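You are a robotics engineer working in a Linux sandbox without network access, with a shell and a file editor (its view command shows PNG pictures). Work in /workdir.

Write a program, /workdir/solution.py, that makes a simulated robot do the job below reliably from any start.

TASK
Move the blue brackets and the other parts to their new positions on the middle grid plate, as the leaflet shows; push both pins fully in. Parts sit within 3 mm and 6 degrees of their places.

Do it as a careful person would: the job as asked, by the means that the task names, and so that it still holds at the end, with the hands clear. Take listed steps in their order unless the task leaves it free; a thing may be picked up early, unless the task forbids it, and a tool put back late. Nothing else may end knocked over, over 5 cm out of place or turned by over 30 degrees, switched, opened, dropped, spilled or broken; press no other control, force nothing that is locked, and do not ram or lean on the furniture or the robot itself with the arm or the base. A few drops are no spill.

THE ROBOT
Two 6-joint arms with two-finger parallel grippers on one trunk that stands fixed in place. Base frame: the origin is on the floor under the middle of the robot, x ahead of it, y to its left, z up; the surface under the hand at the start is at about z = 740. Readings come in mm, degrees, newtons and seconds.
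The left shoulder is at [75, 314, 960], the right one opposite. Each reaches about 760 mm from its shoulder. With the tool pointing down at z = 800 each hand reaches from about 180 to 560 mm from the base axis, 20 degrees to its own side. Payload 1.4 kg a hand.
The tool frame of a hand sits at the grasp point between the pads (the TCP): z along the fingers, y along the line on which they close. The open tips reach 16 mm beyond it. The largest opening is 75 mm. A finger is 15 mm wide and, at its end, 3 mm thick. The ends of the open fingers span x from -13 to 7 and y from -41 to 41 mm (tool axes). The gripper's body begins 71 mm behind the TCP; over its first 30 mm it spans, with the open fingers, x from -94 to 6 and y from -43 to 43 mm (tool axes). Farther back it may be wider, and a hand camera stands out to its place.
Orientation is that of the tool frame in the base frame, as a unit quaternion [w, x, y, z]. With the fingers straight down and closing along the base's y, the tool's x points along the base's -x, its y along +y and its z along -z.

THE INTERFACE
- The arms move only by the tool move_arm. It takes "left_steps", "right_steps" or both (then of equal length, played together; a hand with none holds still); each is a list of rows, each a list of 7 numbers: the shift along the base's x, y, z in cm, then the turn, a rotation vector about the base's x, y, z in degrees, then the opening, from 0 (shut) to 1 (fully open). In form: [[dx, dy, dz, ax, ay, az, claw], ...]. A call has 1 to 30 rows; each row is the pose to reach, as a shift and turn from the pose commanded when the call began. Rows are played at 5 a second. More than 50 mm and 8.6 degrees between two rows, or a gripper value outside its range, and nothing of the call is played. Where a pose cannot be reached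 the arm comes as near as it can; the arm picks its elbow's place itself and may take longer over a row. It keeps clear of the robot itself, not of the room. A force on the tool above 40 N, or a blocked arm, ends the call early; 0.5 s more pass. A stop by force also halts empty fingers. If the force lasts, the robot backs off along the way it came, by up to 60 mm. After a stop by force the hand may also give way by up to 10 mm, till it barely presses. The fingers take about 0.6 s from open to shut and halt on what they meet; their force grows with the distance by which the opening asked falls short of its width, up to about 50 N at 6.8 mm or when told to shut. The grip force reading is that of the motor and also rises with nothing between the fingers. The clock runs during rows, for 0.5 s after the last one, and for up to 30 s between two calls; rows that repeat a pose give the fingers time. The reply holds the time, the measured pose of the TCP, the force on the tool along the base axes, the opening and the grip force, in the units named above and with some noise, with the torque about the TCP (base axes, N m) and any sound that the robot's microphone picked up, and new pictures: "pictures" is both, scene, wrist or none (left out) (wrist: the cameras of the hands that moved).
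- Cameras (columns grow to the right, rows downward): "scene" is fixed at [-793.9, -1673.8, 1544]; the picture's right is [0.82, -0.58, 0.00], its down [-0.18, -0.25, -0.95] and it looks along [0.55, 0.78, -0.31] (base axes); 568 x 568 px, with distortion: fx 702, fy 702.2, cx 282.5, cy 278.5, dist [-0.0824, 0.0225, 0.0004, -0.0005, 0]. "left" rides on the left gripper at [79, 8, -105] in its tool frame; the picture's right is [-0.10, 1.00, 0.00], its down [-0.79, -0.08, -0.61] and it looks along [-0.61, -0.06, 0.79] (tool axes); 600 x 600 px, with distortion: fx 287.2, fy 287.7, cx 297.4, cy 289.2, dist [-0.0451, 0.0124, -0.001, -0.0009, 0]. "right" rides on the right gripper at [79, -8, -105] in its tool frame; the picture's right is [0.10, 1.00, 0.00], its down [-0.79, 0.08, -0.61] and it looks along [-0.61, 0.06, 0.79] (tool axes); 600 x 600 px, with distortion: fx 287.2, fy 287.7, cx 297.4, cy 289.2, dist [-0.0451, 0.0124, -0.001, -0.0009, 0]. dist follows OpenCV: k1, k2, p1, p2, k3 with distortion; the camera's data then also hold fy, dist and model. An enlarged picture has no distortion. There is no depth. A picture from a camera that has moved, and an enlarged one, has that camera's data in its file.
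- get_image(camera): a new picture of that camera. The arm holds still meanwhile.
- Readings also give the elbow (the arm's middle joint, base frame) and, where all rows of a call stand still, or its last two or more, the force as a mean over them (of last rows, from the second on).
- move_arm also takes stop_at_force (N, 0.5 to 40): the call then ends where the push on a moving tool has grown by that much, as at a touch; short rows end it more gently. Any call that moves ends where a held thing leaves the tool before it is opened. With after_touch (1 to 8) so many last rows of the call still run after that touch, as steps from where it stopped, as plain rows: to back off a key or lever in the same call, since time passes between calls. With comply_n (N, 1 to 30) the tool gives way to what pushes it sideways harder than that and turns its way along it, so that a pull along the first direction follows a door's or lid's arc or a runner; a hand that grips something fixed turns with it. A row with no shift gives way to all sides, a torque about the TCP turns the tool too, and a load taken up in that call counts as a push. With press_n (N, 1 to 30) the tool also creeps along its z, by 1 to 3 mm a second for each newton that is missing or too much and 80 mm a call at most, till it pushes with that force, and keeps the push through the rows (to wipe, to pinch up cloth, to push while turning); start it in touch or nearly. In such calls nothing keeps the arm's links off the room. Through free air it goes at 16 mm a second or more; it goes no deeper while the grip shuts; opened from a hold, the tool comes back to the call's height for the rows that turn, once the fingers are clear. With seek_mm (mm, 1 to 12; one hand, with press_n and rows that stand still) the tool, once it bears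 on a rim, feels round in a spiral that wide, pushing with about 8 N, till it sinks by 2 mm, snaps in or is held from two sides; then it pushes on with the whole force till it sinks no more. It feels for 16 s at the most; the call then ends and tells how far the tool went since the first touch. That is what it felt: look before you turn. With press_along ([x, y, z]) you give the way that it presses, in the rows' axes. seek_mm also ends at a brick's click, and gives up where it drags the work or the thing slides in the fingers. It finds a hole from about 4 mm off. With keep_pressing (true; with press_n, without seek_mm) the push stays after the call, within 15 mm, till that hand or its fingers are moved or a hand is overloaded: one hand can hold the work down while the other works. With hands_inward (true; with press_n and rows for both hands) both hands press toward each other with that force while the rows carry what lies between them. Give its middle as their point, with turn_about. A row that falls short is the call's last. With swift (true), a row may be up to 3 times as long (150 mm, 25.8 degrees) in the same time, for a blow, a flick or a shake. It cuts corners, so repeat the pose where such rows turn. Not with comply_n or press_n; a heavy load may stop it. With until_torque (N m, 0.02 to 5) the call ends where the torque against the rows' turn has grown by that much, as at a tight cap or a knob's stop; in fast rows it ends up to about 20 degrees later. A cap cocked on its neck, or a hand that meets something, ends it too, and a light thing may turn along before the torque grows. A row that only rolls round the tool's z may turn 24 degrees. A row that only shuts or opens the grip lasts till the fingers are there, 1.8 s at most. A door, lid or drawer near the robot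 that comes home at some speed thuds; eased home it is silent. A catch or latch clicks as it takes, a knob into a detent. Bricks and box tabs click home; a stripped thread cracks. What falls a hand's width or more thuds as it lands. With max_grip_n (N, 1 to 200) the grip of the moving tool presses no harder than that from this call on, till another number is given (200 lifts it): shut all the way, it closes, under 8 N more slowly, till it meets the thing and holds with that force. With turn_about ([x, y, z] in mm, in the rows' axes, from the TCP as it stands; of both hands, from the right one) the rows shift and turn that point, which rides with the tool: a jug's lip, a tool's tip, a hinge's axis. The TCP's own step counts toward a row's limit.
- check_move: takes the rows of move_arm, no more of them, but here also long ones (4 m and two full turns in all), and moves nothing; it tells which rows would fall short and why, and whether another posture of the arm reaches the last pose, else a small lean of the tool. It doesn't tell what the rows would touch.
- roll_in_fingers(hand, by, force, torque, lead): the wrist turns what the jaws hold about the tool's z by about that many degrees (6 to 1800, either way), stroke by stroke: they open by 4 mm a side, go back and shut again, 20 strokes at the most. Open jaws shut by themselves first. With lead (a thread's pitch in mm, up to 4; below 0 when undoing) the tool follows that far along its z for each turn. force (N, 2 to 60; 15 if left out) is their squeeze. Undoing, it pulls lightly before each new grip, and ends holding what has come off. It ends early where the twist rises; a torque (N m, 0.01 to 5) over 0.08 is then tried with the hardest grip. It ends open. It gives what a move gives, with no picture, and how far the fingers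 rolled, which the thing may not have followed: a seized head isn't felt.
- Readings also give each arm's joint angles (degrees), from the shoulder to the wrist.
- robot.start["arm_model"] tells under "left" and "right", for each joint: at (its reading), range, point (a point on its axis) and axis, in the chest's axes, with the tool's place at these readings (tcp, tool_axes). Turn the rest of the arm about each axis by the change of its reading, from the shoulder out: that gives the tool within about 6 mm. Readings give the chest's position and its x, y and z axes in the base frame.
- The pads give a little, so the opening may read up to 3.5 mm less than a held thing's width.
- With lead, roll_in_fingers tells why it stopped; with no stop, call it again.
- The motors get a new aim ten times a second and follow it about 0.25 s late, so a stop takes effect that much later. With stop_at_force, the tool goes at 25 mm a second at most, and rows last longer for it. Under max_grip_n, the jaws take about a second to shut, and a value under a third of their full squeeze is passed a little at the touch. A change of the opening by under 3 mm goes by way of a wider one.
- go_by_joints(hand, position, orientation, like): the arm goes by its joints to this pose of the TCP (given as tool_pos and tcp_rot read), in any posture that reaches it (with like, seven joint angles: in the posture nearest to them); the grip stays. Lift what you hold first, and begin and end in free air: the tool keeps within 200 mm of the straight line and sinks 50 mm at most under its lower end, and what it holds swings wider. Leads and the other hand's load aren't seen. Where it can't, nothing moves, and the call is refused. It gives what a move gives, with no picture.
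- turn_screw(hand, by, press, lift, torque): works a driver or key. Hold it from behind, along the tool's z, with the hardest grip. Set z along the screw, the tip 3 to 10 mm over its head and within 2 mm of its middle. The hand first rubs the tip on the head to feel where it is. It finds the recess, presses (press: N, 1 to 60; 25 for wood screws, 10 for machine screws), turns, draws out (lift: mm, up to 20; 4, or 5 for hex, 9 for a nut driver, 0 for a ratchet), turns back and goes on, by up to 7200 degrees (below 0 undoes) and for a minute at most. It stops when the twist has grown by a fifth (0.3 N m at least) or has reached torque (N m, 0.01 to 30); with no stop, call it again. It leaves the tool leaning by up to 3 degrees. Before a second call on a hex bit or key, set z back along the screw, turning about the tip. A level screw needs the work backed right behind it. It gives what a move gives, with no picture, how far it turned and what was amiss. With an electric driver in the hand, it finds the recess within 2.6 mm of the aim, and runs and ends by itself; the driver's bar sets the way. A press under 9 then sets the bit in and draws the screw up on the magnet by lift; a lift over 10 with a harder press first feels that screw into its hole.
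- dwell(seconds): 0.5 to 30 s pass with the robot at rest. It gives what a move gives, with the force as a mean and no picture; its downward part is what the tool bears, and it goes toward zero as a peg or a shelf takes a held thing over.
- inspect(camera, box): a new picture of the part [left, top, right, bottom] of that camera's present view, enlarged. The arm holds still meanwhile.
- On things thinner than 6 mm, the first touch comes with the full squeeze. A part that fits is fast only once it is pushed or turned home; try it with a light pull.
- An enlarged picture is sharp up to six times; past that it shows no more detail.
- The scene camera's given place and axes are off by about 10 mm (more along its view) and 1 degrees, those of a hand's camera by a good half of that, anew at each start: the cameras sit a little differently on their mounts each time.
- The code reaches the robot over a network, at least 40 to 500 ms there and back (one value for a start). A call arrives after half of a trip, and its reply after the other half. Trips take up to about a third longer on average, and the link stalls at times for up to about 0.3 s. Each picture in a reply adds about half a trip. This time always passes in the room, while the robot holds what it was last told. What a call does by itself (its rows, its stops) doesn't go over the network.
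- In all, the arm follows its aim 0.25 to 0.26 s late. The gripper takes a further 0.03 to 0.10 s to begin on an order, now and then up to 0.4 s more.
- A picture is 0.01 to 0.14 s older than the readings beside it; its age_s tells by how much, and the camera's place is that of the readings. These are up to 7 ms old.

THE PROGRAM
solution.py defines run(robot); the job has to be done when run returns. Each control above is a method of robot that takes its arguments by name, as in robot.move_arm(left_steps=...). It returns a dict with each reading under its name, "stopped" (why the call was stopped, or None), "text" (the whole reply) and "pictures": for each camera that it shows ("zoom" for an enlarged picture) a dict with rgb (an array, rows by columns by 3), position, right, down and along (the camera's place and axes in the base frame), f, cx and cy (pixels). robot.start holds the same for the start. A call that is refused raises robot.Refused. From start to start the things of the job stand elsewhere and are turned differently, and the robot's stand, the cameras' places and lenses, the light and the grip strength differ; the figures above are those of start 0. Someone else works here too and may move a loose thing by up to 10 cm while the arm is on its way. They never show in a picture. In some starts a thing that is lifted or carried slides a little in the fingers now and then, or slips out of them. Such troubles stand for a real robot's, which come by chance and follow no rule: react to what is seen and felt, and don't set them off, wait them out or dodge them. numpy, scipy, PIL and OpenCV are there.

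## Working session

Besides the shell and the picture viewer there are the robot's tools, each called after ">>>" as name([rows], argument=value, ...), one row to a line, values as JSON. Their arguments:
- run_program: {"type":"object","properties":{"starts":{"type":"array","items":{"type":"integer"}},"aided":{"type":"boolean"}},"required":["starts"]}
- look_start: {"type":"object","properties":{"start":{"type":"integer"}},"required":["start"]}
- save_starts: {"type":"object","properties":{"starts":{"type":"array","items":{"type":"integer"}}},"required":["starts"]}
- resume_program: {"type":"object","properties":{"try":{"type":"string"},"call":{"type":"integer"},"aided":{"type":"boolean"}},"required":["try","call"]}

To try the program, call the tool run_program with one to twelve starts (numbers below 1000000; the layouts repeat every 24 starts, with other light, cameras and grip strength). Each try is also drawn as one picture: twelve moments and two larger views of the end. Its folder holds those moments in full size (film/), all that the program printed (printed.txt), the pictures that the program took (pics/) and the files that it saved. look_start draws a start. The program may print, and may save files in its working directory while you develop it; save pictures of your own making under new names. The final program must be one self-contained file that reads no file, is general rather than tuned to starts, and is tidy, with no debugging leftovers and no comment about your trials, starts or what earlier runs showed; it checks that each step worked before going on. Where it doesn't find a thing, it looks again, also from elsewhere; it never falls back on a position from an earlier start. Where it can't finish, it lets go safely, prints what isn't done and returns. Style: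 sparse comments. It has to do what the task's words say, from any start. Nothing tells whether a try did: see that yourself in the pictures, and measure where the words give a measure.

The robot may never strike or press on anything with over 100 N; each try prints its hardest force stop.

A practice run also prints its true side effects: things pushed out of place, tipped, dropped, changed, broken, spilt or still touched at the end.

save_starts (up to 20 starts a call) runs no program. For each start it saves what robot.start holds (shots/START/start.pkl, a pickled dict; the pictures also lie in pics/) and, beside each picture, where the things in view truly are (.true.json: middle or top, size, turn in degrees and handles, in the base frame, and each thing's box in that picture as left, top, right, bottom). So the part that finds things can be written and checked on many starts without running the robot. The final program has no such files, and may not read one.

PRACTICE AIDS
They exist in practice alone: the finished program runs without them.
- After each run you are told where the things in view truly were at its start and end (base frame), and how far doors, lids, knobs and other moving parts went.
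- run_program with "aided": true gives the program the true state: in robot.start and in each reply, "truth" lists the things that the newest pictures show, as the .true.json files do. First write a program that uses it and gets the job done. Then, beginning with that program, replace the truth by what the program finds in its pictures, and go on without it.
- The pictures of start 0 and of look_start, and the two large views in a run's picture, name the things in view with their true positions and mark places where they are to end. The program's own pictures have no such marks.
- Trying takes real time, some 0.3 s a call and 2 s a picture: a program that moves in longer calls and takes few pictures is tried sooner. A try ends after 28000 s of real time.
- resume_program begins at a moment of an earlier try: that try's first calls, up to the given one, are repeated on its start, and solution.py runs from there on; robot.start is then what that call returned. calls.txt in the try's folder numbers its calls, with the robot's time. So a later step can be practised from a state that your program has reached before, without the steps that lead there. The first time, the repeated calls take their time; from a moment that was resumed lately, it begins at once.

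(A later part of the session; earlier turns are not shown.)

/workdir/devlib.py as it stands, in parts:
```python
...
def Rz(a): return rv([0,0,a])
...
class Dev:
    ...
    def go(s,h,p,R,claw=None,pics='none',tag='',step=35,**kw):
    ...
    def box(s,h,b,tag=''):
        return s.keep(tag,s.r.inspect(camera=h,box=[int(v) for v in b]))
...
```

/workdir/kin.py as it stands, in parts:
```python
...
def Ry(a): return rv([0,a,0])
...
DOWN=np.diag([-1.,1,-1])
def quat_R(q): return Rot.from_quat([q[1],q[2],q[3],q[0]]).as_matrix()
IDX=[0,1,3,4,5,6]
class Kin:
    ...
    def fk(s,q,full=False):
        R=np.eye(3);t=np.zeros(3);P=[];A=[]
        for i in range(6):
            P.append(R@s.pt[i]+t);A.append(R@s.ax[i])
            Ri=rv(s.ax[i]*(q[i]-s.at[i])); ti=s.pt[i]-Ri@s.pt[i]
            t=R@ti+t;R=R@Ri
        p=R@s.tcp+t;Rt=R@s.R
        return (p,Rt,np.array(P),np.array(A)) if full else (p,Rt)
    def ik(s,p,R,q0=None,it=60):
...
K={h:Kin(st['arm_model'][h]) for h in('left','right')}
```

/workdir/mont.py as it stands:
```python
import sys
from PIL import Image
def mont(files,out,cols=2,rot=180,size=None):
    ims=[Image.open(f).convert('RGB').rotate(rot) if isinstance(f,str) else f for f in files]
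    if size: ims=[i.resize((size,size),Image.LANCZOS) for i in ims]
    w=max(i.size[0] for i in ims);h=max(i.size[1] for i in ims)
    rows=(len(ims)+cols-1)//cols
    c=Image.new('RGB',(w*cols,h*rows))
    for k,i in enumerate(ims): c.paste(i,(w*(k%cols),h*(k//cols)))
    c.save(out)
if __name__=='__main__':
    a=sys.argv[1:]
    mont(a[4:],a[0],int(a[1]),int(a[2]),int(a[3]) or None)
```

```bash
cd /workdir; cut -c1-420 runs/006_start0/printed.txt | head -8; ls runs/006_start0 runs/006_start0/pics | grep -v json | tr '\n' ' '
```

```text
 right [ 430 -230  930] [431.3, -229.8, 931.1] [9.7, 34.2, 0.0, 71.2, 74.4, 90.1, 9.3] [-4.7, -0.9, -1.6] 74.8 None []
rp right [ 560 -210  870] [570.3, -207.5, 873.3] [9.9, 67.4, 0.0, 23.5, 76.8, 91.4, 9.9] [-5.0, -1.6, -0.5] 74.8 None []
rp2 right [ 660 -210  860] [593.9, -206.4, 843.0] [9.9, 68.8, 0.0, 27.9, 67.0, 92.4, 9.8] [-5.5, -0.9, -1.1] 74.8 stopped in row 2 (right hand): the force on the tool passed its limit at 40 N (the readings are from after the stop); the commanded pose is now the measured one ["right hand out of reach, approached as far as the arm can: row 1 (row 1: the arm can't take that pose from this posture; short by 21.0 mm and 3
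 right [ 570 -100  930] [569.5, -156.6, 865.7] [15.6, 66.6, 0.0, 27.1, 71.6, 91.2, 5.2] [-2.5, -0.5, -2.8] 74.8 stopped in row 4 (right hand): the force on the tool passed its limit at 40 N (the readings are from after the stop); the commanded pose is now the measured one ["right hand out of reach, approached as far as the arm can: row 3 (row 3: the arm can't take that pose from this posture; short by 12.0 mm and 2.0
mid right [590   0 900] [546.0, -127.3, 827.4] [19.5, 70.2, 0.0, 28.5, 71.9, 91.5, 6.9] [2.4, 1.8, -0.7] 74.8 stopped in row 3 (right hand): the force on the tool passed its limit at 40 N (the readings are from after the stop); the commanded pose is now the measured one ["right hand out of reach, approached as far as the arm can: row 3 (row 3: the arm can't take that pose from this posture; short by 34.0 mm and 3.0 d
mid2 right [620  20 960] [537.1, -120.5, 800.2] [20.6, 73.5, 0.0, 28.2, 71.7, 92.1, 8.6] [0.2, 0.2, -1.6] 74.8 stopped in row 2 (right hand): the force on the tool passed its limit at 40 N (the readings are from after the stop); the commanded pose is now the measured one ["right hand out of reach, approached as far as the arm can: row 1 (row 1: the arm can't take that pose from this posture; short by 10.0 mm and 1.0 
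 right [ 500 -100  930] [527.4, -90.8, 935.2] [24.3, 57.4, 0.0, 28.9, 76.5, 89.3, -5.1] [-4.7, -2.1, -3.0] 74.8 None []
rside right [ 500 -180  860] [475.5, -188.7, 858.1] [18.7, 42.8, 0.0, 73.0, 63.2, 86.1, -61.4] [3.8, 1.7, 0.1] 74.8 None []
runs/006_start0: calls.txt film film.png log.pkl pics printed.txt solution.py  runs/006_start0/pics: 000_left.png 000_right.png 000_scene.png 002_right.png 003_zoom.png 004_zoom.png 006_right.png 007_zoom.png 009_right.png 011_right.png 013_right.png 015_zoom.png 016_zoom.png 017_right.png 018_zoom.png 022_left.png 023_zoom.png 024_left.png 026_zoom.png 028_left.png 030_zoom.png 031_left.png 032_zoom.png 033_left.png 
```

View /workdir/runs/006_start0/film.png

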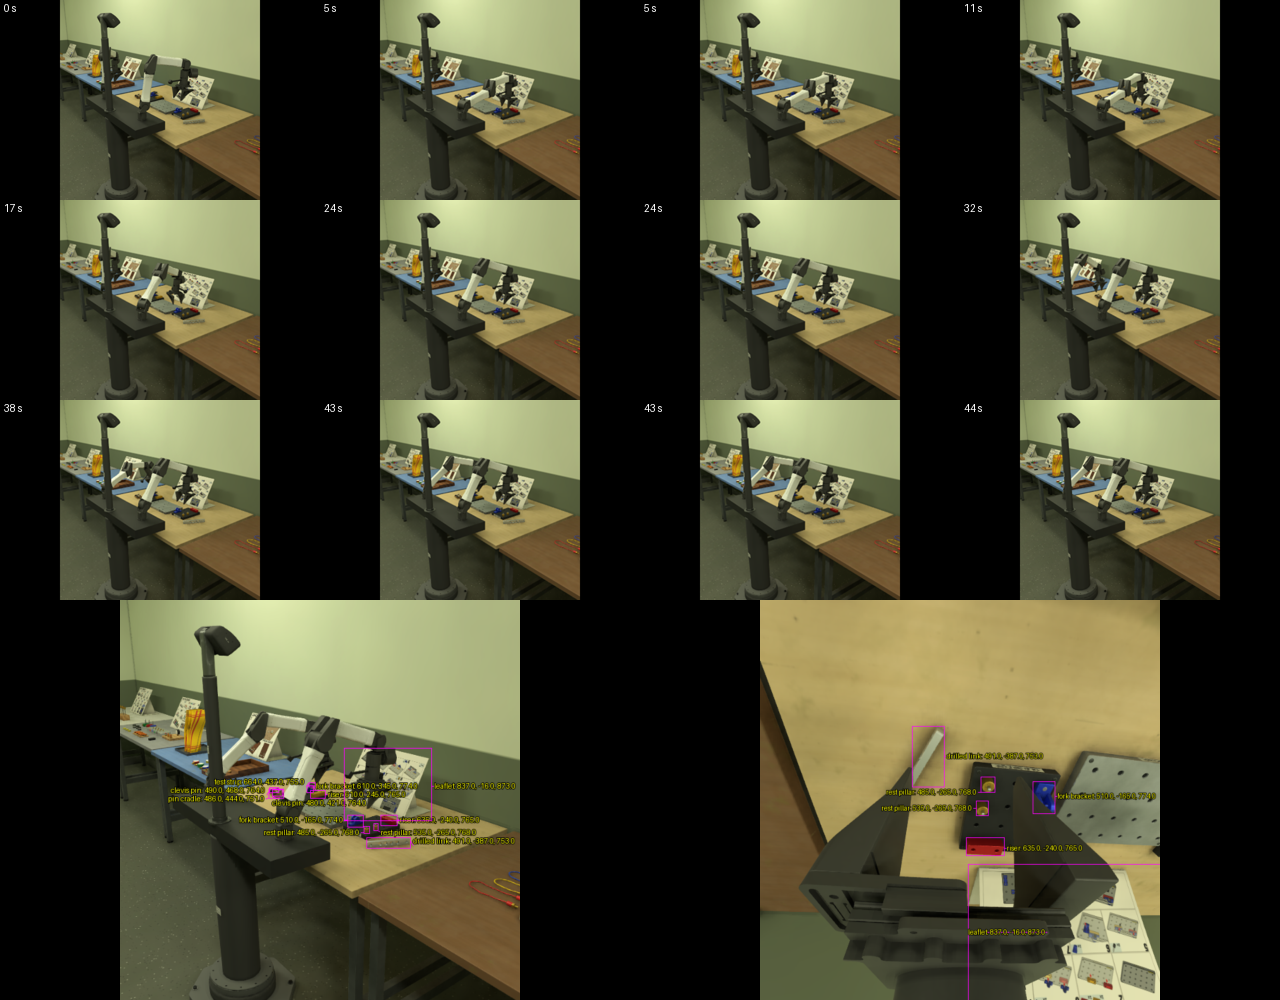

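```bash
cd /workdir; cat > t2.py <<'EOF'
from kin import *
np.set_printoptions(precision=1,suppress=True,linewidth=200)
log=pickle.load(open('runs/006_start0/log.pkl','rb'))
for tag,r in log:
    if 'right_joint angles' not in r: continue
    for h in('left','right'):
        q=np.array(r[h+'_joint angles'])[IDX]; p,R=K[h].fk(q)
        print(tag,h,q,p-r[h+'_tool_pos'],Rot.from_matrix(R@quat_R(r[h+'_tcp_rot']).T).as_rotvec(degrees=True),end=' | ')
    print()
print(K['right'].ik(np.array([560,-210,870.]),Ry(-10)@DOWN))
print(K['right'].ik(np.array([450,0,900.]),DOWN))
print(log[1][1]['text']); print(log[2][1].keys(), log[2][1]['text'])
EOF
python3 t2.py; P=runs/006_start0/pics; python3 mont.py pics/a.png 3 180 0 $P/002_right.png $P/003_zoom.png $P/004_zoom.png $P/013_right.png $P/015_zoom.png $P/016_zoom.png $P/017_right.png $P/018_zoom.png $P/033_left.png;  python3 mont.py pics/b.png 3 180 0 $P/022_left.png $P/023_zoom.png $P/026_zoom.png $P/028_left.png $P/030_zoom.png $P/032_zoom.png
```

```text
 left [-42.5   4.3 104.7  70.8  90.5 -42.3] [ 0.2 -0.3 -0.3] [-0.1 -0.  -0. ] |  right [ 9.7 34.2 71.2 74.4 90.1  9.3] [ 0.   0.2 -0.4] [-0.1  0.   0.1] | 
rp left [-42.5   4.3 104.7  70.8  90.5 -42.3] [ 0.1 -0.2 -0.4] [-0.1 -0.  -0. ] | rp right [ 9.9 67.4 23.5 76.8 91.4  9.9] [-0.2  0.1  0.2] [-0.1  0.  -0. ] | 
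rp2 left [-42.5   4.3 104.7  70.8  90.5 -42.3] [ 0.1 -0.2 -0.4] [-0.1 -0.  -0. ] | rp2 right [ 9.9 68.8 27.9 67.  92.4  9.8] [0.2 0.2 0.5] [-0. -0. -0.] | 
 left [-42.6   4.3 104.7  70.8  90.5 -42.3] [-0.1 -0.  -0.4] [-0.1 -0.   0.1] |  right [15.6 66.6 27.1 71.6 91.2  5.2] [ 0.  -0.6 -0.4] [-0.   0.   0.1] | 
mid left [-42.5   4.3 104.7  70.8  90.5 -42.3] [ 0.2 -0.3 -0.4] [-0.1 -0.  -0. ] | mid right [19.5 70.2 28.5 71.9 91.5  6.9] [-0.2  0.4  0. ] [-0.  0.  0.] | 
mid2 left [-42.5   4.3 104.6  70.8  90.5 -42.3] [ 0.6 -0.   0. ] [-0.  -0.1 -0. ] | mid2 right [20.6 73.5 28.2 71.7 92.1  8.6] [-0.3  0.3  0. ] [-0. -0.  0.] | 
 left [-42.5   4.3 104.6  70.8  90.5 -42.3] [ 0.5 -0.   0. ] [-0.  -0.1 -0. ] |  right [24.3 57.4 28.9 76.5 89.3 -5.1] [ 0.1 -0.1  0.2] [ 0. -0. -0.] | 
rside left [-42.5   4.3 104.6  70.8  90.5 -42.3] [ 0.6 -0.   0. ] [-0.  -0.1 -0. ] | rside right [ 18.7  42.8  73.   63.2  86.1 -61.4] [-0.2  0.5  0.1] [-0.  -0.1  0. ] | 
link left [-42.5   4.3 104.6  70.8  90.5 -42.3] [ 0.5 -0.   0. ] [-0.  -0.1 -0. ] | link right [ -4.2  35.9  82.9  58.   75.7 -78.6] [0.1 0.3 0.2] [ 0.1 -0.1 -0.1] | 
 left [-42.5   4.3 104.6  70.8  90.5 -42.3] [ 0.5 -0.1  0. ] [-0.  -0.1 -0. ] |  right [-4.2 25.  85.8 68.7 89.5 -4.9] [ 0.2 -0.2 -0.2] [-0.  -0.1  0. ] | 
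 left [-19.6  39.5  69.9  70.4  90.1 -19.9] [-0.   0.   0.1] [-0.1 -0.   0. ] |  right [-4.2 25.  85.8 68.7 89.5 -4.9] [ 0.3 -0.1 -0.2] [-0.  -0.1  0. ] | 
pins left [-17.9  54.1  56.3  60.3  86.9 -17.7] [-0.1 -0.2 -0.5] [ 0.  -0.   0.1] | pins right [-4.2 25.  85.8 68.7 89.5 -4.9] [ 0.3 -0.1 -0.2] [-0.  -0.1  0. ] | 
pins2 left [-15.9  43.6  77.8  60.3  75.  -95.5] [-0. -0. -0.] [-0.  -0.1 -0. ] | pins2 right [-4.2 25.  85.8 68.7 89.5 -4.9] [ 0.4 -0.1 -0.3] [-0.  -0.1  0. ] | 
 left [-15.2  39.5  73.7  52.6  86.  -15.3] [ 0.1 -0.1  0.1] [ 0. -0. -0.] |  right [-4.2 25.  85.8 68.7 89.5 -4.9] [ 0.4  0.1 -0.4] [-0.  -0.1  0. ] | 
strip left [-12.8  74.2  18.7  53.9  90.4   0.4] [ 0.  -0.4 -0.4] [0. 0. 0.] | strip right [-4.2 25.  85.8 68.8 89.5 -4.9] [ 0.   0.1 -0.4] [0. 0. 0.] | 
lp left [ 1.2 52.4 55.7 56.4 90.7  1.5] [ 0.2  0.  -0. ] [-0.  -0.1  0.1] | lp right [-4.2 25.  85.8 68.8 89.5 -4.9] [ 0.   0.2 -0.5] [0.  0.  0.1] | 
midl left [22.  50.2 49.6 70.1 90.3  1.9] [-0.   0.4 -0.5] [0.  0.  0.2] | midl right [-4.2 25.  85.8 68.8 89.5 -4.9] [ 0.   0.2 -0.6] [0.  0.  0.1] | 
(array([ 9.9, 66.6, 25.8, 77.7, 91.7,  9.8]), np.float64(0.00441624454822222))
(array([ 34.6,  76.8,  14.5, 460.9,  89.9,  34.8]), np.float64(16.327055826187767))
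t: 4.5
left_tool_pos: [230.0, 498.3, 960.4]
left_tcp_rot: [-0.002, -0.002, 1.0, 0.005]
left_contact_force: [0.4, 0.3, -0.5]
left_ft_torque: [0.0, 0.04, 0.02]
left_gripper_width: 75.0
left_finger_force: 0.1
left_joint angles: [-42.5, 4.3, 0.0, 104.7, 70.8, 90.5, -42.3]
left_elbow: [88.8, 328.0, 1224.8]
right_tool_pos: [570.3, -207.5, 873.3]
right_tcp_rot: [0.108, 0.001, 0.994, 0.007]
right_contact_force: [-5.0, -1.6, -0.5]
right_ft_torque: [0.06, -0.15, 0.03]
right_gripper_width: 74.8
right_finger_force: 0.1
right_joint angles: [9.9, 67.4, 0.0, 23.5, 76.8, 91.4, 9.9]
right_elbow: [318.5, -256.1, 1061.5]
right joints allow a turn about the tool's z of: [110.0, -130.0]
chest position: [-0.1, 0.0, 959.9]
chest axes: [[1.0, 0.0, 0.0], [0.0, 1.0, 0.0], [0.0, 0.0, 1.0]]
dict_keys(['stopped', 'text', '2.74 times; it has an f, cx and cy of its own', 'truth', 'pictures']) 2.74 times; it has an f, cx and cy of its own
```

View /workdir/pics/a.png

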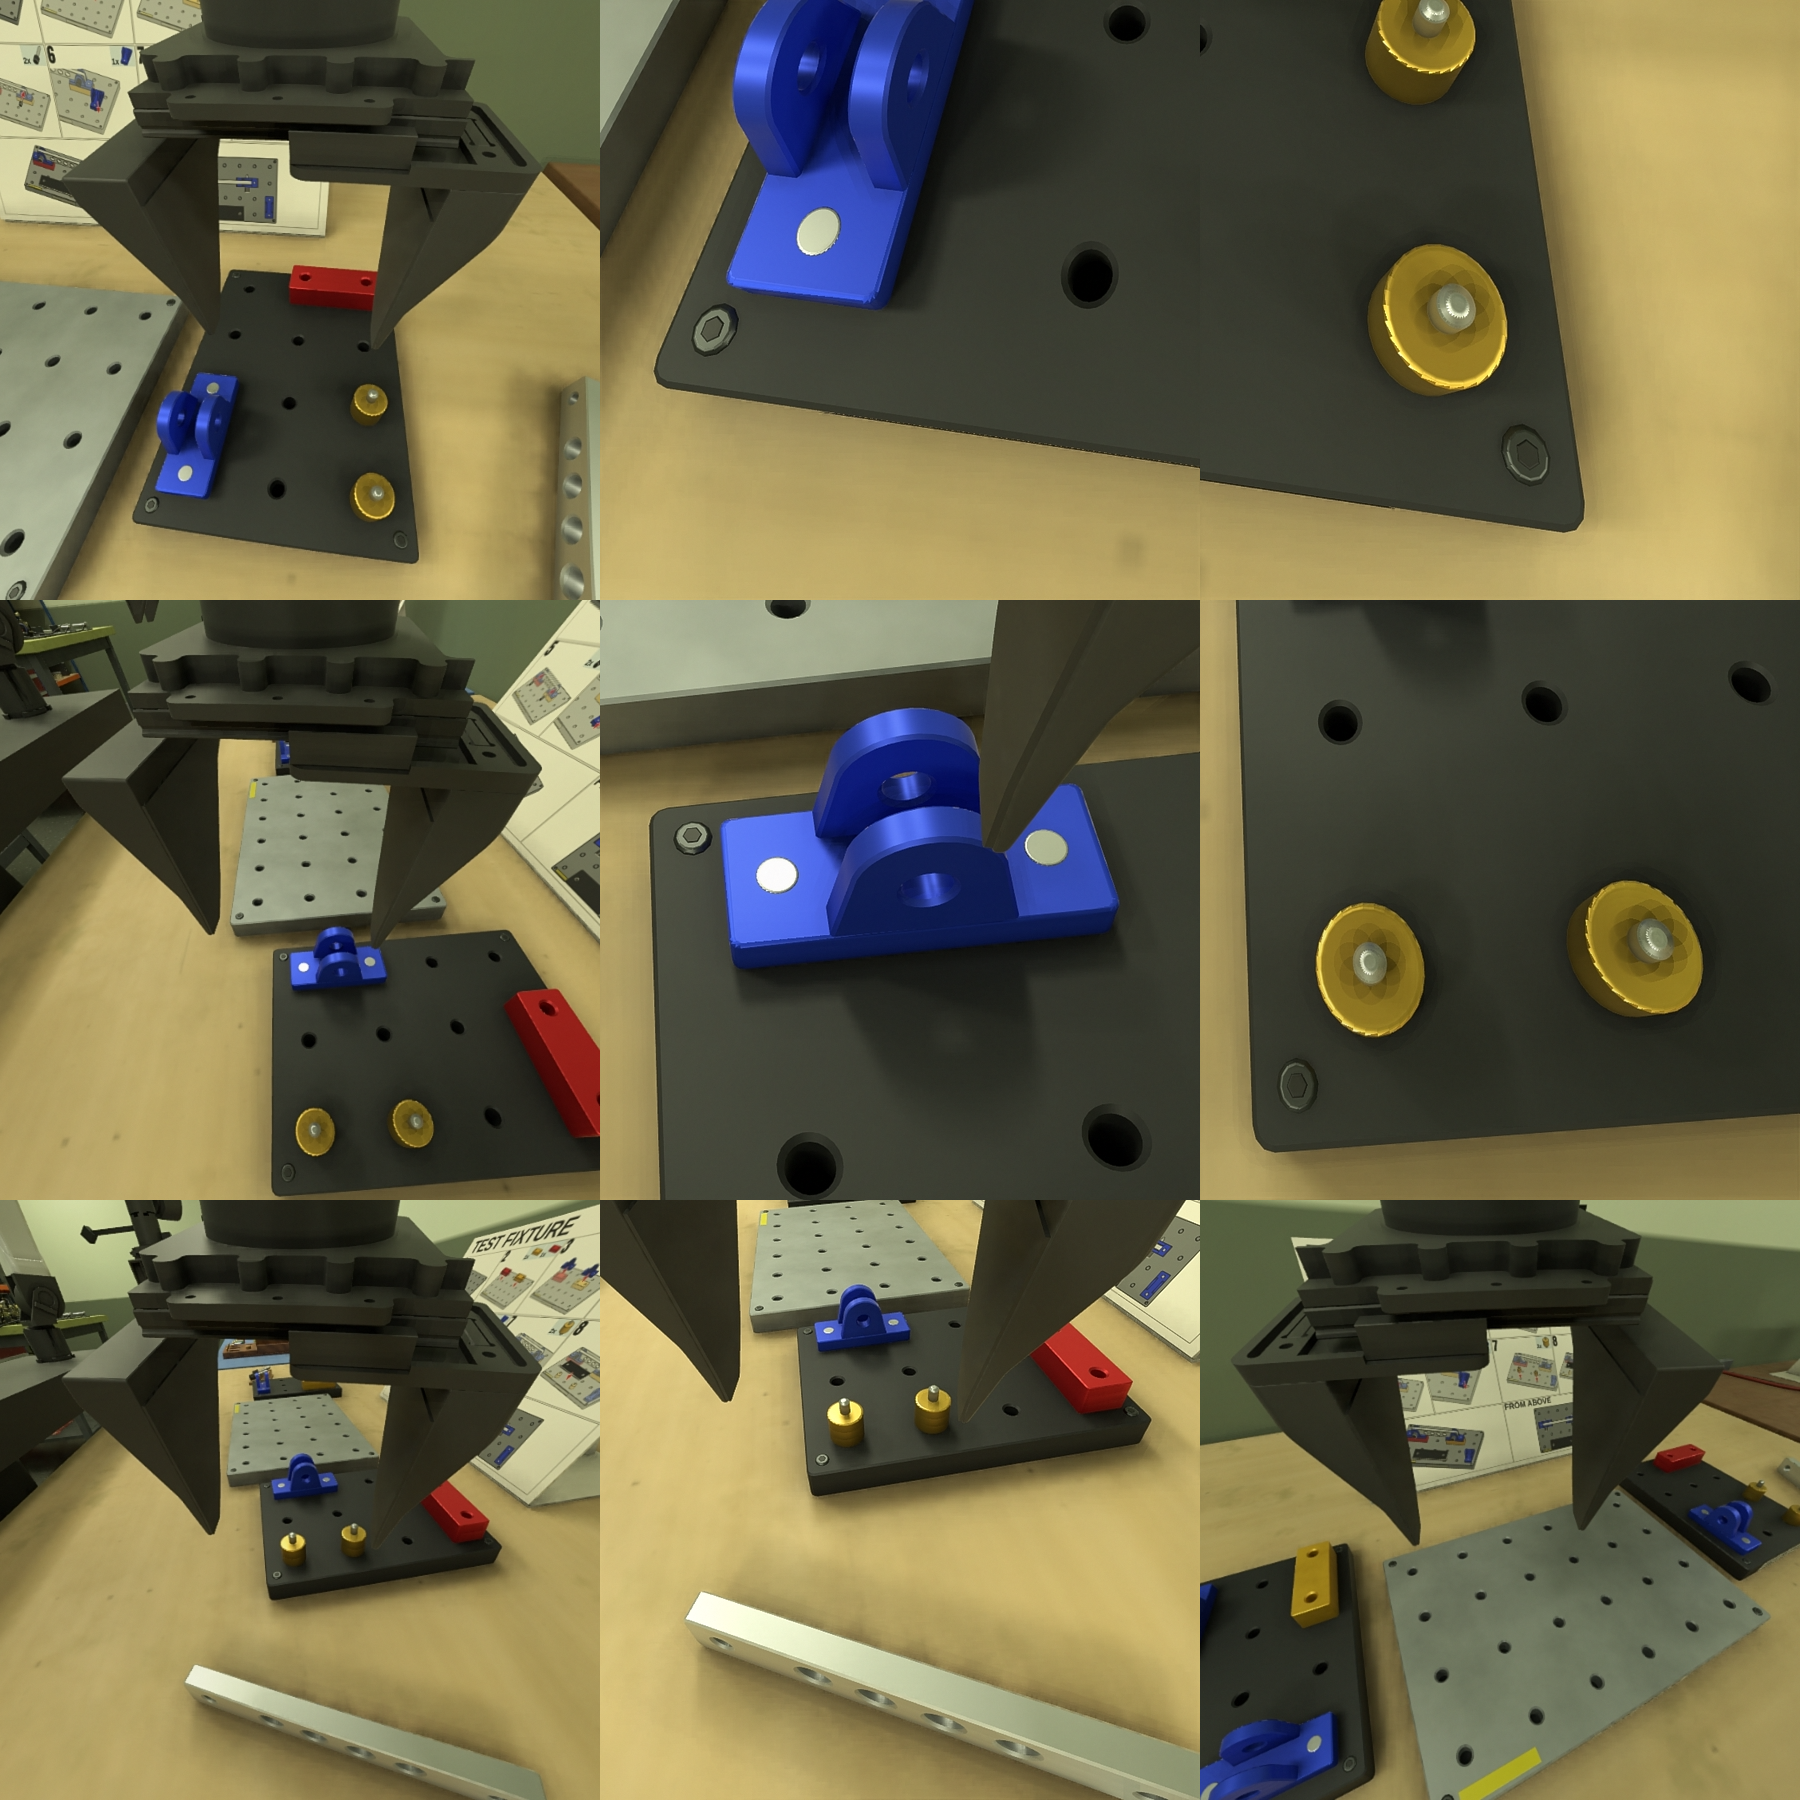

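View /workdir/pics/b.png

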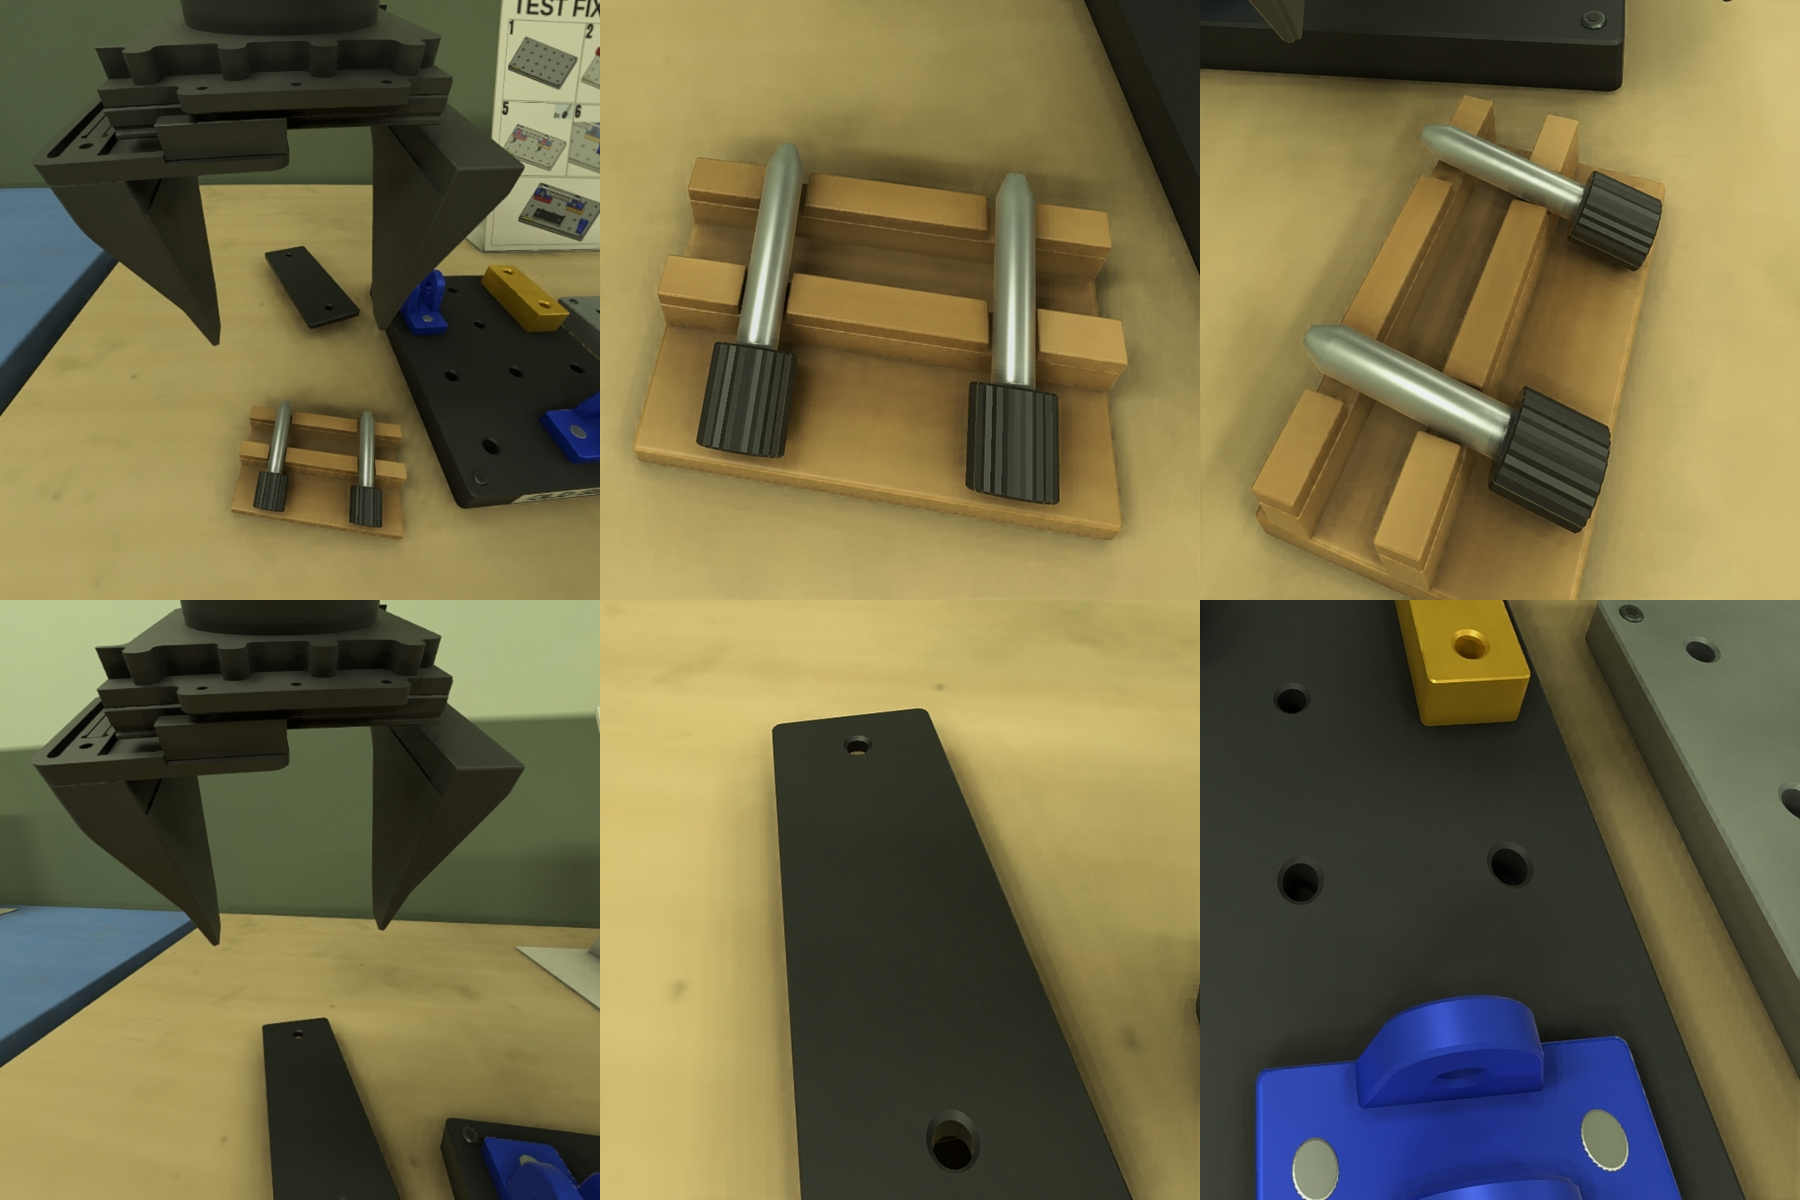

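```bash
cd /workdir; cat > vis0.py <<'EOF'
import numpy as np, cv2, pickle
from scipy.spatial.transform import Rotation as Rot
from scipy.optimize import least_squares
np.set_printoptions(precision=2,suppress=True,linewidth=200)
class Cam:
    def __init__(s,c):
        s.rgb=c['rgb']; s.p=np.array(c['position'],float)
        s.R=Rot.from_matrix(np.array([c['right'],c['down'],c['along']]).T).as_matrix()
        s.f=np.array([c['f'],c.get('fy',c['f'])]); s.c=np.array([c['cx'],c['cy']]); s.d=np.array(c.get('dist',np.zeros(5)),float)
    def proj(s,P,p=None,R=None):
        X=(np.asarray(P,float)-(s.p if p is None else p))@(s.R if R is None else R)
        x=X[...,0]/X[...,2];y=X[...,1]/X[...,2];r=x*x+y*y;k1,k2,p1,p2,k3=s.d
        g=1+r*(k1+r*(k2+r*k3))
        return np.stack([x*g+2*p1*x*y+p2*(r+2*x*x),y*g+p1*(r+2*y*y)+2*p2*x*y],-1)*s.f+s.c
    def ray(s,uv):
        Km=np.array([[s.f[0],0,s.c[0]],[0,s.f[1],s.c[1]],[0,0,1]])
        n=cv2.undistortPoints(np.array(uv,float).reshape(-1,1,2),Km,s.d).reshape(-1,2)
        return np.c_[n,np.ones(len(n))]@s.R.T
    def hit(s,uv,z):
        r=s.ray(uv); return s.p+r*((z-s.p[2])/r[:,2])[:,None]
    def rect(s,o,a,b,w,h,k):
        u,v=np.meshgrid(np.arange(int(w*k))/k,np.arange(int(h*k))/k)
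        uv=s.proj(np.array(o)+u[...,None]*np.array(a)+v[...,None]*np.array(b)).astype(np.float32)
        return cv2.remap(s.rgb,uv[...,0],uv[...,1],cv2.INTER_CUBIC)
def blobs(rgb):
    g=np.log(cv2.GaussianBlur(rgb.astype(np.float32).max(2),(0,0),.8)+6)
    bg=cv2.morphologyEx(g,cv2.MORPH_CLOSE,cv2.getStructuringElement(cv2.MORPH_ELLIPSE,(31,31)))
    m=((bg-g)>.45).astype(np.uint8)
    n,l,st,ce=cv2.connectedComponentsWithStats(m)
    return np.array([ce[i] for i in range(1,n) if 8<st[i,4]<600 and st[i,4]>.55*st[i,2]*st[i,3] and max(st[i,2],st[i,3])<3*min(st[i,2],st[i,3])])
def save(f,im): cv2.imwrite(f,np.ascontiguousarray(im[...,::-1]))
EOF
cat > t3.py <<'EOF'
from vis0 import *
log=pickle.load(open('runs/006_start0/log.pkl','rb'))
out=[]
for tag,r in log:
    for k,c in r['pictures'].items():
        if k=='zoom' or tag not in('rp','mid','rside','lp','midl','mid2'): continue
        cam=Cam(c); b=blobs(cam.rgb); P=cam.hit(b,760)
        ok=(P[:,0]>430)&(P[:,0]<680)&(abs(P[:,1])<400)
        print(tag,cam.p,np.round(P[ok,:2]).astype(int).tolist())
        out.append(cam.rect([690,400,760],[0,-1,0],[-1,0,0],720,260,1.2))
save('pics/a.png',np.vstack(out))
EOF
python3 t3.py
```

```text
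rp [ 470.2 -216.5  958.1] [[472, -73], [507, -360], [490, -54], [517, -269], [530, -375], [532, -255], [532, -196], [554, -390], [547, -48], [549, 9], [573, -112], [593, -196], [602, -259], [610, -40], [611, 21], [658, -258], [660, -196], [662, -134], [680, -31]]
mid [ 453.8 -155.1  917.2] [[491, -257], [437, -88], [497, -245], [488, -199], [451, -73], [452, -25], [546, -263], [537, -200], [500, -73], [501, -24], [587, -251], [502, 25], [588, -202], [550, -73], [504, 74], [589, -152], [551, -23], [552, 27], [636, -188], [665, -269], [601, -72], [553, 77], [641, -153], [619, -88], [666, -211], [554, 127], [603, 29], [605, 79], [606, 130], [607, 181], [626, 200]]
mid2 [ 448.6 -145.4  894.8] [[436, -93], [441, -82], [495, -198], [457, -66], [458, -15], [491, -97], [549, -201], [509, -65], [510, -12], [562, -166], [563, -160], [603, -256], [511, 42], [606, -203], [564, -63], [607, -149], [565, -8], [608, -94], [567, 46], [630, -91], [623, -61], [569, 103], [668, -149], [644, -79], [572, 158], [631, 168], [633, 228], [657, 252]]
rside [ 469.1 -275.2  957.2] [[627, -281], [621, -280], [527, -264], [576, -266], [476, -215], [526, -215], [577, -215], [647, -208], [578, -164], [631, -163], [592, -117], [439, -86], [608, -97], [488, -85], [539, -84], [439, -37], [489, -35], [539, -32], [440, 13], [490, 15], [540, 18], [441, 64], [491, 66], [542, 70], [594, 74], [442, 113], [491, 117], [542, 121], [595, 127], [470, 242]]
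lp [458.2 297.  937.9] [[486, 354], [490, 172], [500, 251], [535, 354], [533, 301], [532, 251], [539, 173], [537, 125], [584, 301], [588, 172], [598, 243], [586, 125], [584, 80], [606, 187], [634, 300], [654, 243]]
midl [411.1 162.3 991.1] [[434, 191], [477, 283], [486, 272], [447, 175], [513, 318], [446, 124], [545, 312], [445, 74], [499, 174], [543, 258], [444, 25], [497, 123], [598, 311], [442, -23], [495, 73], [550, 174], [441, -71], [494, 24], [613, 265], [548, 122], [651, 310], [492, -24], [546, 73], [601, 173], [490, -72], [621, 189], [544, 23], [599, 121], [671, 265], [542, -25], [596, 72], [477, -191], [489, -177], [539, -72], [594, 22], [512, -169], [514, -203], [532, -176], [588, -73], [575, -147], [534, -274], [542, -358]]
```

View /workdir/pics/a.png

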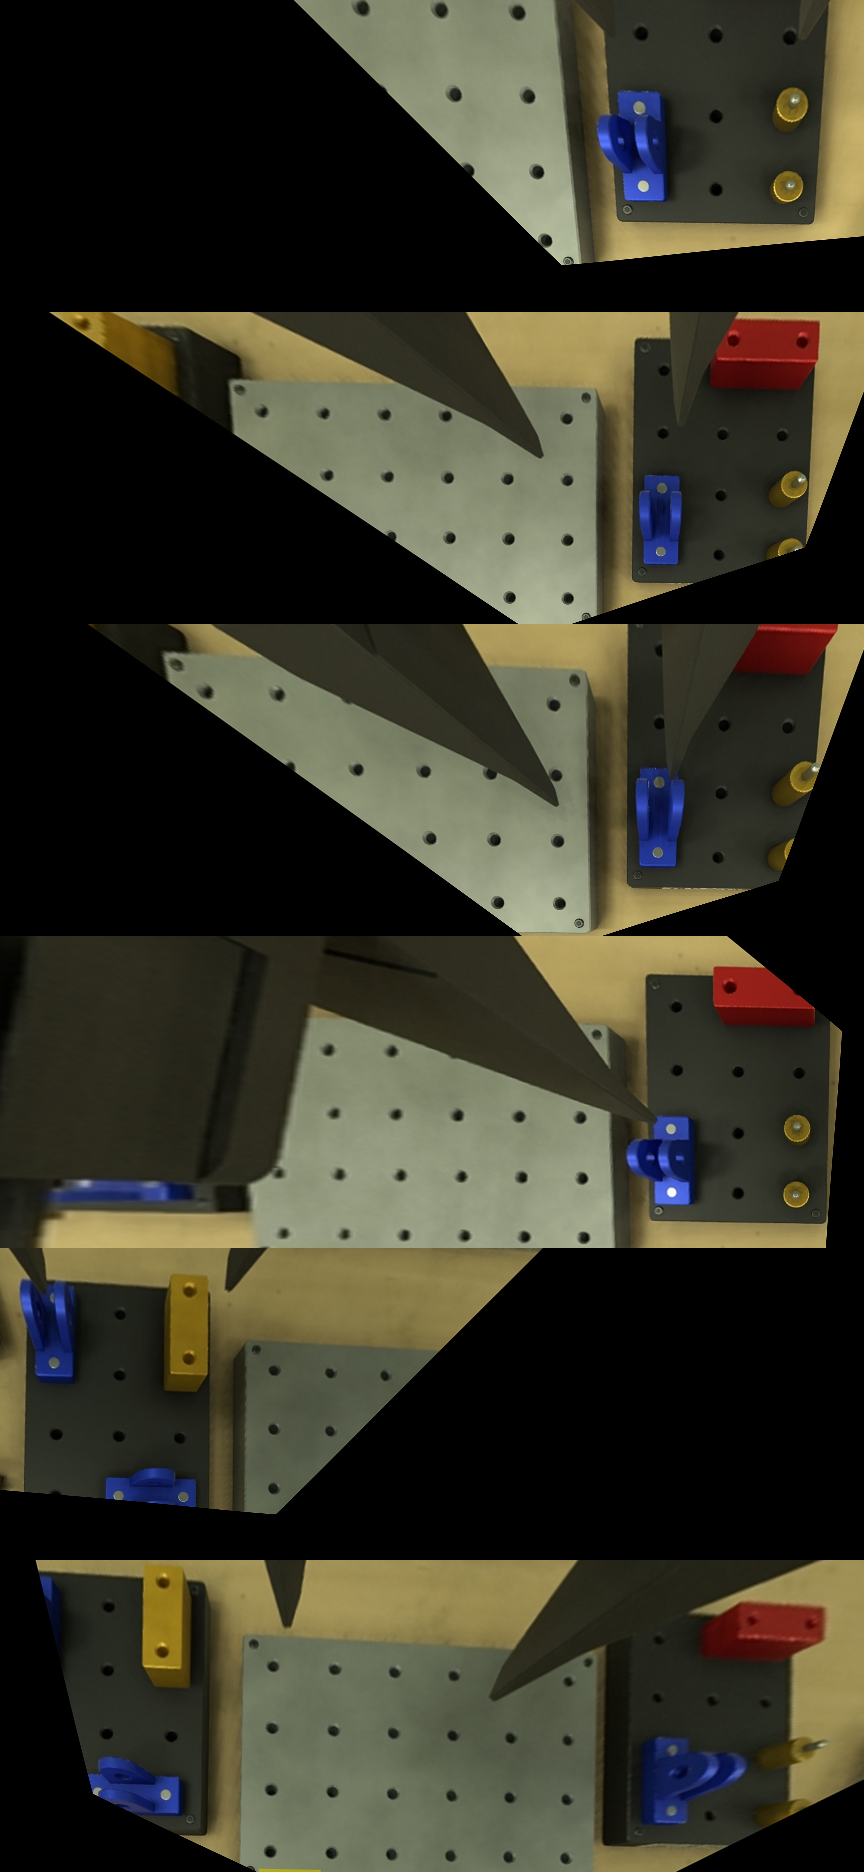

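```bash
cd /workdir; cat > t4.py <<'EOF'
from vis0 import *
log=pickle.load(open('runs/006_start0/log.pkl','rb'))
def grid(m):
    H=[(x,y,760) for x in (485,535,585,635) for y in (-165,-215,-265,245,295,345)]
    H+=[(m[0]+x,m[1]+y,760+m[2]) for x in (-75,-25,25,75) for y in (-125,-75,-25,25,75,125)]
    return np.array(H,float)
views=[]
for tag,r in log:
    for k,c in r['pictures'].items():
        if k=='zoom' or tag not in('mid','rside','lp','midl','mid2','link'): continue
        cam=Cam(c); b=blobs(cam.rgb)
        H=grid([520,40,0]); best=None
        rng=np.random.default_rng(0)
        for t in range(300):
            x=np.r_[rng.normal(0,5,3),rng.normal(0,2,3)]
            for gate in (25,12,5,3):
                R=Rot.from_rotvec(x[3:],degrees=True).as_matrix()@cam.R
                uv=cam.proj(H,cam.p+x[:3],R); D=np.linalg.norm(uv[:,None]-b[None],axis=2); j=D.argmin(1); ok=(D.min(1)<gate)&((H-cam.p)@R[:,2]>50)
                if ok.sum()<5: break
                x=least_squares(lambda x:np.r_[(cam.proj(H[ok],cam.p+x[:3],Rot.from_rotvec(x[3:],degrees=True).as_matrix()@cam.R)-b[j[ok]]).ravel(),x[:3]/10,x[3:]/3],x,loss='soft_l1',max_nfev=5).x
            else:
                if best is None or ok.sum()>best[0]: best=(ok.sum(),x,ok,j)
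            if t>15 and best: break
        print(tag,best[0],best[1]); views.append((tag,cam,best[1],best[2],b[best[3][best[2]]]))
def res(z):
    H=grid(z[:3]);o=[]
    for i,(tag,cam,x,ok,b) in enumerate(views):
        x=z[3+6*i:9+6*i]; o.append((cam.proj(H[ok],cam.p+x[:3],Rot.from_rotvec(x[3:],degrees=True).as_matrix()@cam.R)-b).ravel())
    return np.concatenate(o)
s=least_squares(res,np.r_[520,40,0,np.concatenate([v[2] for v in views])],loss='cauchy',f_scale=.5)
print(s.x[:3],np.median(abs(s.fun)));print(s.x[3:].reshape(-1,6))
fix={v[0]:s.x[3+6*i:9+6*i] for i,v in enumerate(views)}
pickle.dump(fix,open('fix.pkl','wb'))
EOF
python3 t4.py
```

```text
mid 22 [  2.51 -14.27   6.68  -0.33   2.52   1.02]
mid2 19 [ -0.08 -16.16   0.51  -0.94   4.47   0.92]
rside 24 [19.03  0.55  3.36 -0.5   2.69  0.89]
link 9 [10.7   2.32 -3.66  0.6   4.36  0.51]
lp 11 [ 1.5   1.01 -5.49 -2.69 -0.74  0.65]
midl 29 [-0.68 -0.9  -6.49 -2.47  0.02  0.94]
[520.22  39.95  -0.22] 0.08642261190298939
[[  2.49 -14.21   6.39  -0.35   2.47   0.98]
 [ -0.02 -16.03   0.3   -0.98   4.44   0.88]
 [ 19.84   0.7    3.01  -0.5    2.8    0.94]
 [ 11.66   2.88  -4.04   0.59   4.51   0.56]
 [  1.4    0.98  -5.82  -2.7   -0.81   0.67]
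 [ -0.59  -0.91  -6.63  -2.47   0.01   0.95]]
```

```bash
cd /workdir; cat devlib.py > solution.py; cat >> solution.py <<'EOF'
def run(robot):
    d=Dev(robot)
    sc=robot.start['pictures']['scene']
    def zs(P,half,tag):
        R=np.array([sc['right'],sc['down'],sc['along']]); x=R@(np.array(P)-sc['position'])
        u=x[:2]/x[2]*sc['f']+[sc['cx'],sc['cy']]; k=half/x[2]*sc['f']; u=np.clip(u,k,568-k)
        d.box('scene',[u[0]-k,u[1]-k,u[0]+k,u[1]+k],tag)
    try:
        P=np.array([400,-250,860.])
        v=P+[0,0,60]-sc['position']; v/=np.linalg.norm(v)
        z=np.array([0,0,-1.]); z-=v*(z@v); z/=np.linalg.norm(z)
        R=np.array([np.cross(v,z),v,z]).T
        d.go('right',P,R,tag='side'); d.go('right',P,R,tag='side'); zs(P-80*z,140,'zside')
        d.go('right',P,R@Rz(90),tag='f1'); d.go('right',P,R@Rz(90),tag='f1'); zs(P-80*z,140,'zf1')
        d.go('right',P,R@Rz(90),claw=.37,tag='f2',pics='wrist');d.go('right',P,R@Rz(90),claw=.37,tag='f2',pics='wrist'); zs(P-50*z,90,'zf2')
        d.go('right',P,R@Rz(-90),tag='f3'); d.go('right',P,R@Rz(-90),tag='f3'); zs(P-80*z,140,'zf3')
        d.go('right',P,R,claw=0,tag='s0'); d.go('right',P,R,tag='s0',pics='wrist'); zs(P-30*z,60,'zs0')
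    finally: d.save()
EOF
```

```text
(no output)
```

>>> run_program(starts=[2], aided=true)

```text
start 2: the program ran to its end; ended at 19 s after 15 calls; force stops 0; side effects: none; picture: runs/007_start2/film.png
truly, at the start (base frame, mm): fork bracket middle [485.0, 270.0, 774.0], turned -90.0 degrees; fork bracket middle [510.0, -165.0, 774.0], turned 0.0 degrees; fork bracket middle [610.0, 345.0, 774.0], turned 0.0 degrees; riser middle [635.0, -240.0, 765.0], turned -90.0 degrees; riser middle [610.0, 245.0, 765.0], turned 0.0 degrees; rest pillar middle [485.0, -265.0, 768.0], turned -90.0 degrees; rest pillar middle [535.0, -265.0, 768.0], turned -90.0 degrees; test strip middle [707.0, 442.0, 755.0], turned -32.0 degrees; drilled link middle [515.0, -364.0, 753.0], turned 24.0 degrees; clevis pin middle [485.0, 476.0, 764.0], turned -86.0 degrees; clevis pin middle [488.0, 428.0, 764.0], turned -86.0 degrees; pin cradle middle [488.0, 452.0, 751.0], turned -86.0 degrees
truly, at the end (base frame, mm): fork bracket middle [485.0, 270.0, 774.0], turned -90.0 degrees; fork bracket middle [510.0, -165.0, 774.0], turned 0.0 degrees; fork bracket middle [610.0, 345.0, 774.0], turned 0.0 degrees; riser middle [635.0, -240.0, 765.0], turned -90.0 degrees; riser middle [610.0, 245.0, 765.0], turned 0.0 degrees; rest pillar middle [485.0, -265.0, 768.0], turned -90.0 degrees; rest pillar middle [535.0, -265.0, 768.0], turned -90.0 degrees; test strip middle [707.0, 442.0, 755.0], turned -32.0 degrees; drilled link middle [515.0, -364.0, 753.0], turned 24.0 degrees; clevis pin middle [485.0, 476.0, 764.0], turned -86.0 degrees; clevis pin middle [488.0, 428.0, 764.0], turned -86.0 degrees; pin cradle middle [488.0, 452.0, 751.0], turned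 -86.0 degrees
side right [ 400. -250.  860.] [401.1, -248.9, 859.3] [16.6, 31.9, 0.0, 93.6, 56.6, 108.6, 6.8] [-4.3, -1.3, -0.1] 75.0 None []
side right [ 400. -250.  860.] [400.2, -249.8, 859.6] [16.7, 32.0, 0.0, 93.6, 57.0, 109.3, 7.3] [1.8, 1.0, 0.3] 75.0 None []
f1 right [ 400. -250.  860.] [398.2, -251.1, 860.3] [10.4, 20.7, 0.0, 106.7, 53.3, 109.3, 90.6] [2.8, 0.6, 0.3] 75.0 None []
f1 right [ 400. -250.  860.] [399.4, -250.9, 860.2] [10.4, 20.7, 0.0, 106.7, 53.1, 109.1, 90.7] [-0.7, 0.1, -0.1] 75.0 None []
f2 right [ 400. -250.  860.] [400.6, -249.4, 859.8] [10.6, 20.6, 0.0, 106.9, 52.5, 109.1, 90.9] [-0.9, 0.3, -1.2] 28.2 None []
f2 right [ 400. -250.  860.] [400.7, -249.4, 859.9] [10.6, 20.6, 0.0, 106.9, 52.5, 109.1, 90.9] [-0.8, -0.2, -0.8] 28.2 None []
f3 right [ 400. -250.  860.] [400.2, -251.4, 860.4] [11.1, 16.8, 0.0, 112.3, 51.2, 109.1, 117.7] [1.1, 0.3, -1.1] 28.2 None ['right hand out of reach, approached as far as the arm can: row 5 (row 5: joint 6 at its end (1 is at the shoulder); short by 1.0 mm and 8.0 degrees)']
f3 right [ 400. -250.  860.] [400.3, -251.7, 860.5] [11.0, 16.8, 0.0, 112.3, 51.2, 109.1, 117.7] [1.6, 1.0, -0.4] 28.2 None ['right hand out of reach, approached as far as the arm can: row 1 (row 1: joint 6 at its end (1 is at the shoulder); short by 1.0 mm and 7.0 degrees)']
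s0 right [ 400. -250.  860.] [401.0, -249.5, 860.9] [16.4, 32.1, 0.0, 93.1, 57.4, 108.8, 7.7] [-0.2, 0.8, 0.7] 0.1 None []
s0 right [ 400. -250.  860.] [399.1, -250.8, 859.0] [16.4, 31.9, 0.0, 93.8, 56.9, 108.8, 6.7] [-1.1, -0.1, -0.6] 0.1 None []
```

```bash
cd /workdir; cat > t5.py <<'EOF'
from vis0 import *
from kin import quat_R
log=pickle.load(open('runs/007_start2/log.pkl','rb'))
out=[]
for i,(tag,r) in enumerate(log):
    if tag in('zside','zf1','zf2','zs0'):
        cam=Cam(r['pictures']['zoom']); q=log[i-1][1]; p=np.array(q['right_tool_pos']);R=quat_R(q['right_tcp_rot'])
        a=R[:,0] if tag in('zside','zs0') else R[:,1]
        w={'zside':280,'zf1':280,'zf2':170,'zs0':120}[tag]; k=840/w
        z0={'zside':-220,'zf1':-220,'zf2':-130,'zs0':-80}[tag]
        im=cam.rect(p-a*w/2+R[:,2]*z0,a,R[:,2],w,w,k)[:838,:838]
        im=(255*(im/255.)**.6).astype(np.uint8)
        for g in range(-220,160,20):
            u=int((g+w/2)*k);v=int((g-z0)*k)
            cv2.line(im,(u,0),(u,839),(0,255,255) if g else (255,0,0),1);cv2.putText(im,str(g),(u+2,12),0,.4,(255,0,255))
            cv2.line(im,(0,v),(839,v),(0,255,255) if g else (255,0,0),1);cv2.putText(im,str(g),(2,v-2),0,.4,(255,0,255))
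        out.append(im)
save('pics/a.png',np.vstack([np.hstack(out[:2]),np.hstack(out[2:])]))
EOF
python3 t5.py
```

```text
(no output)
```

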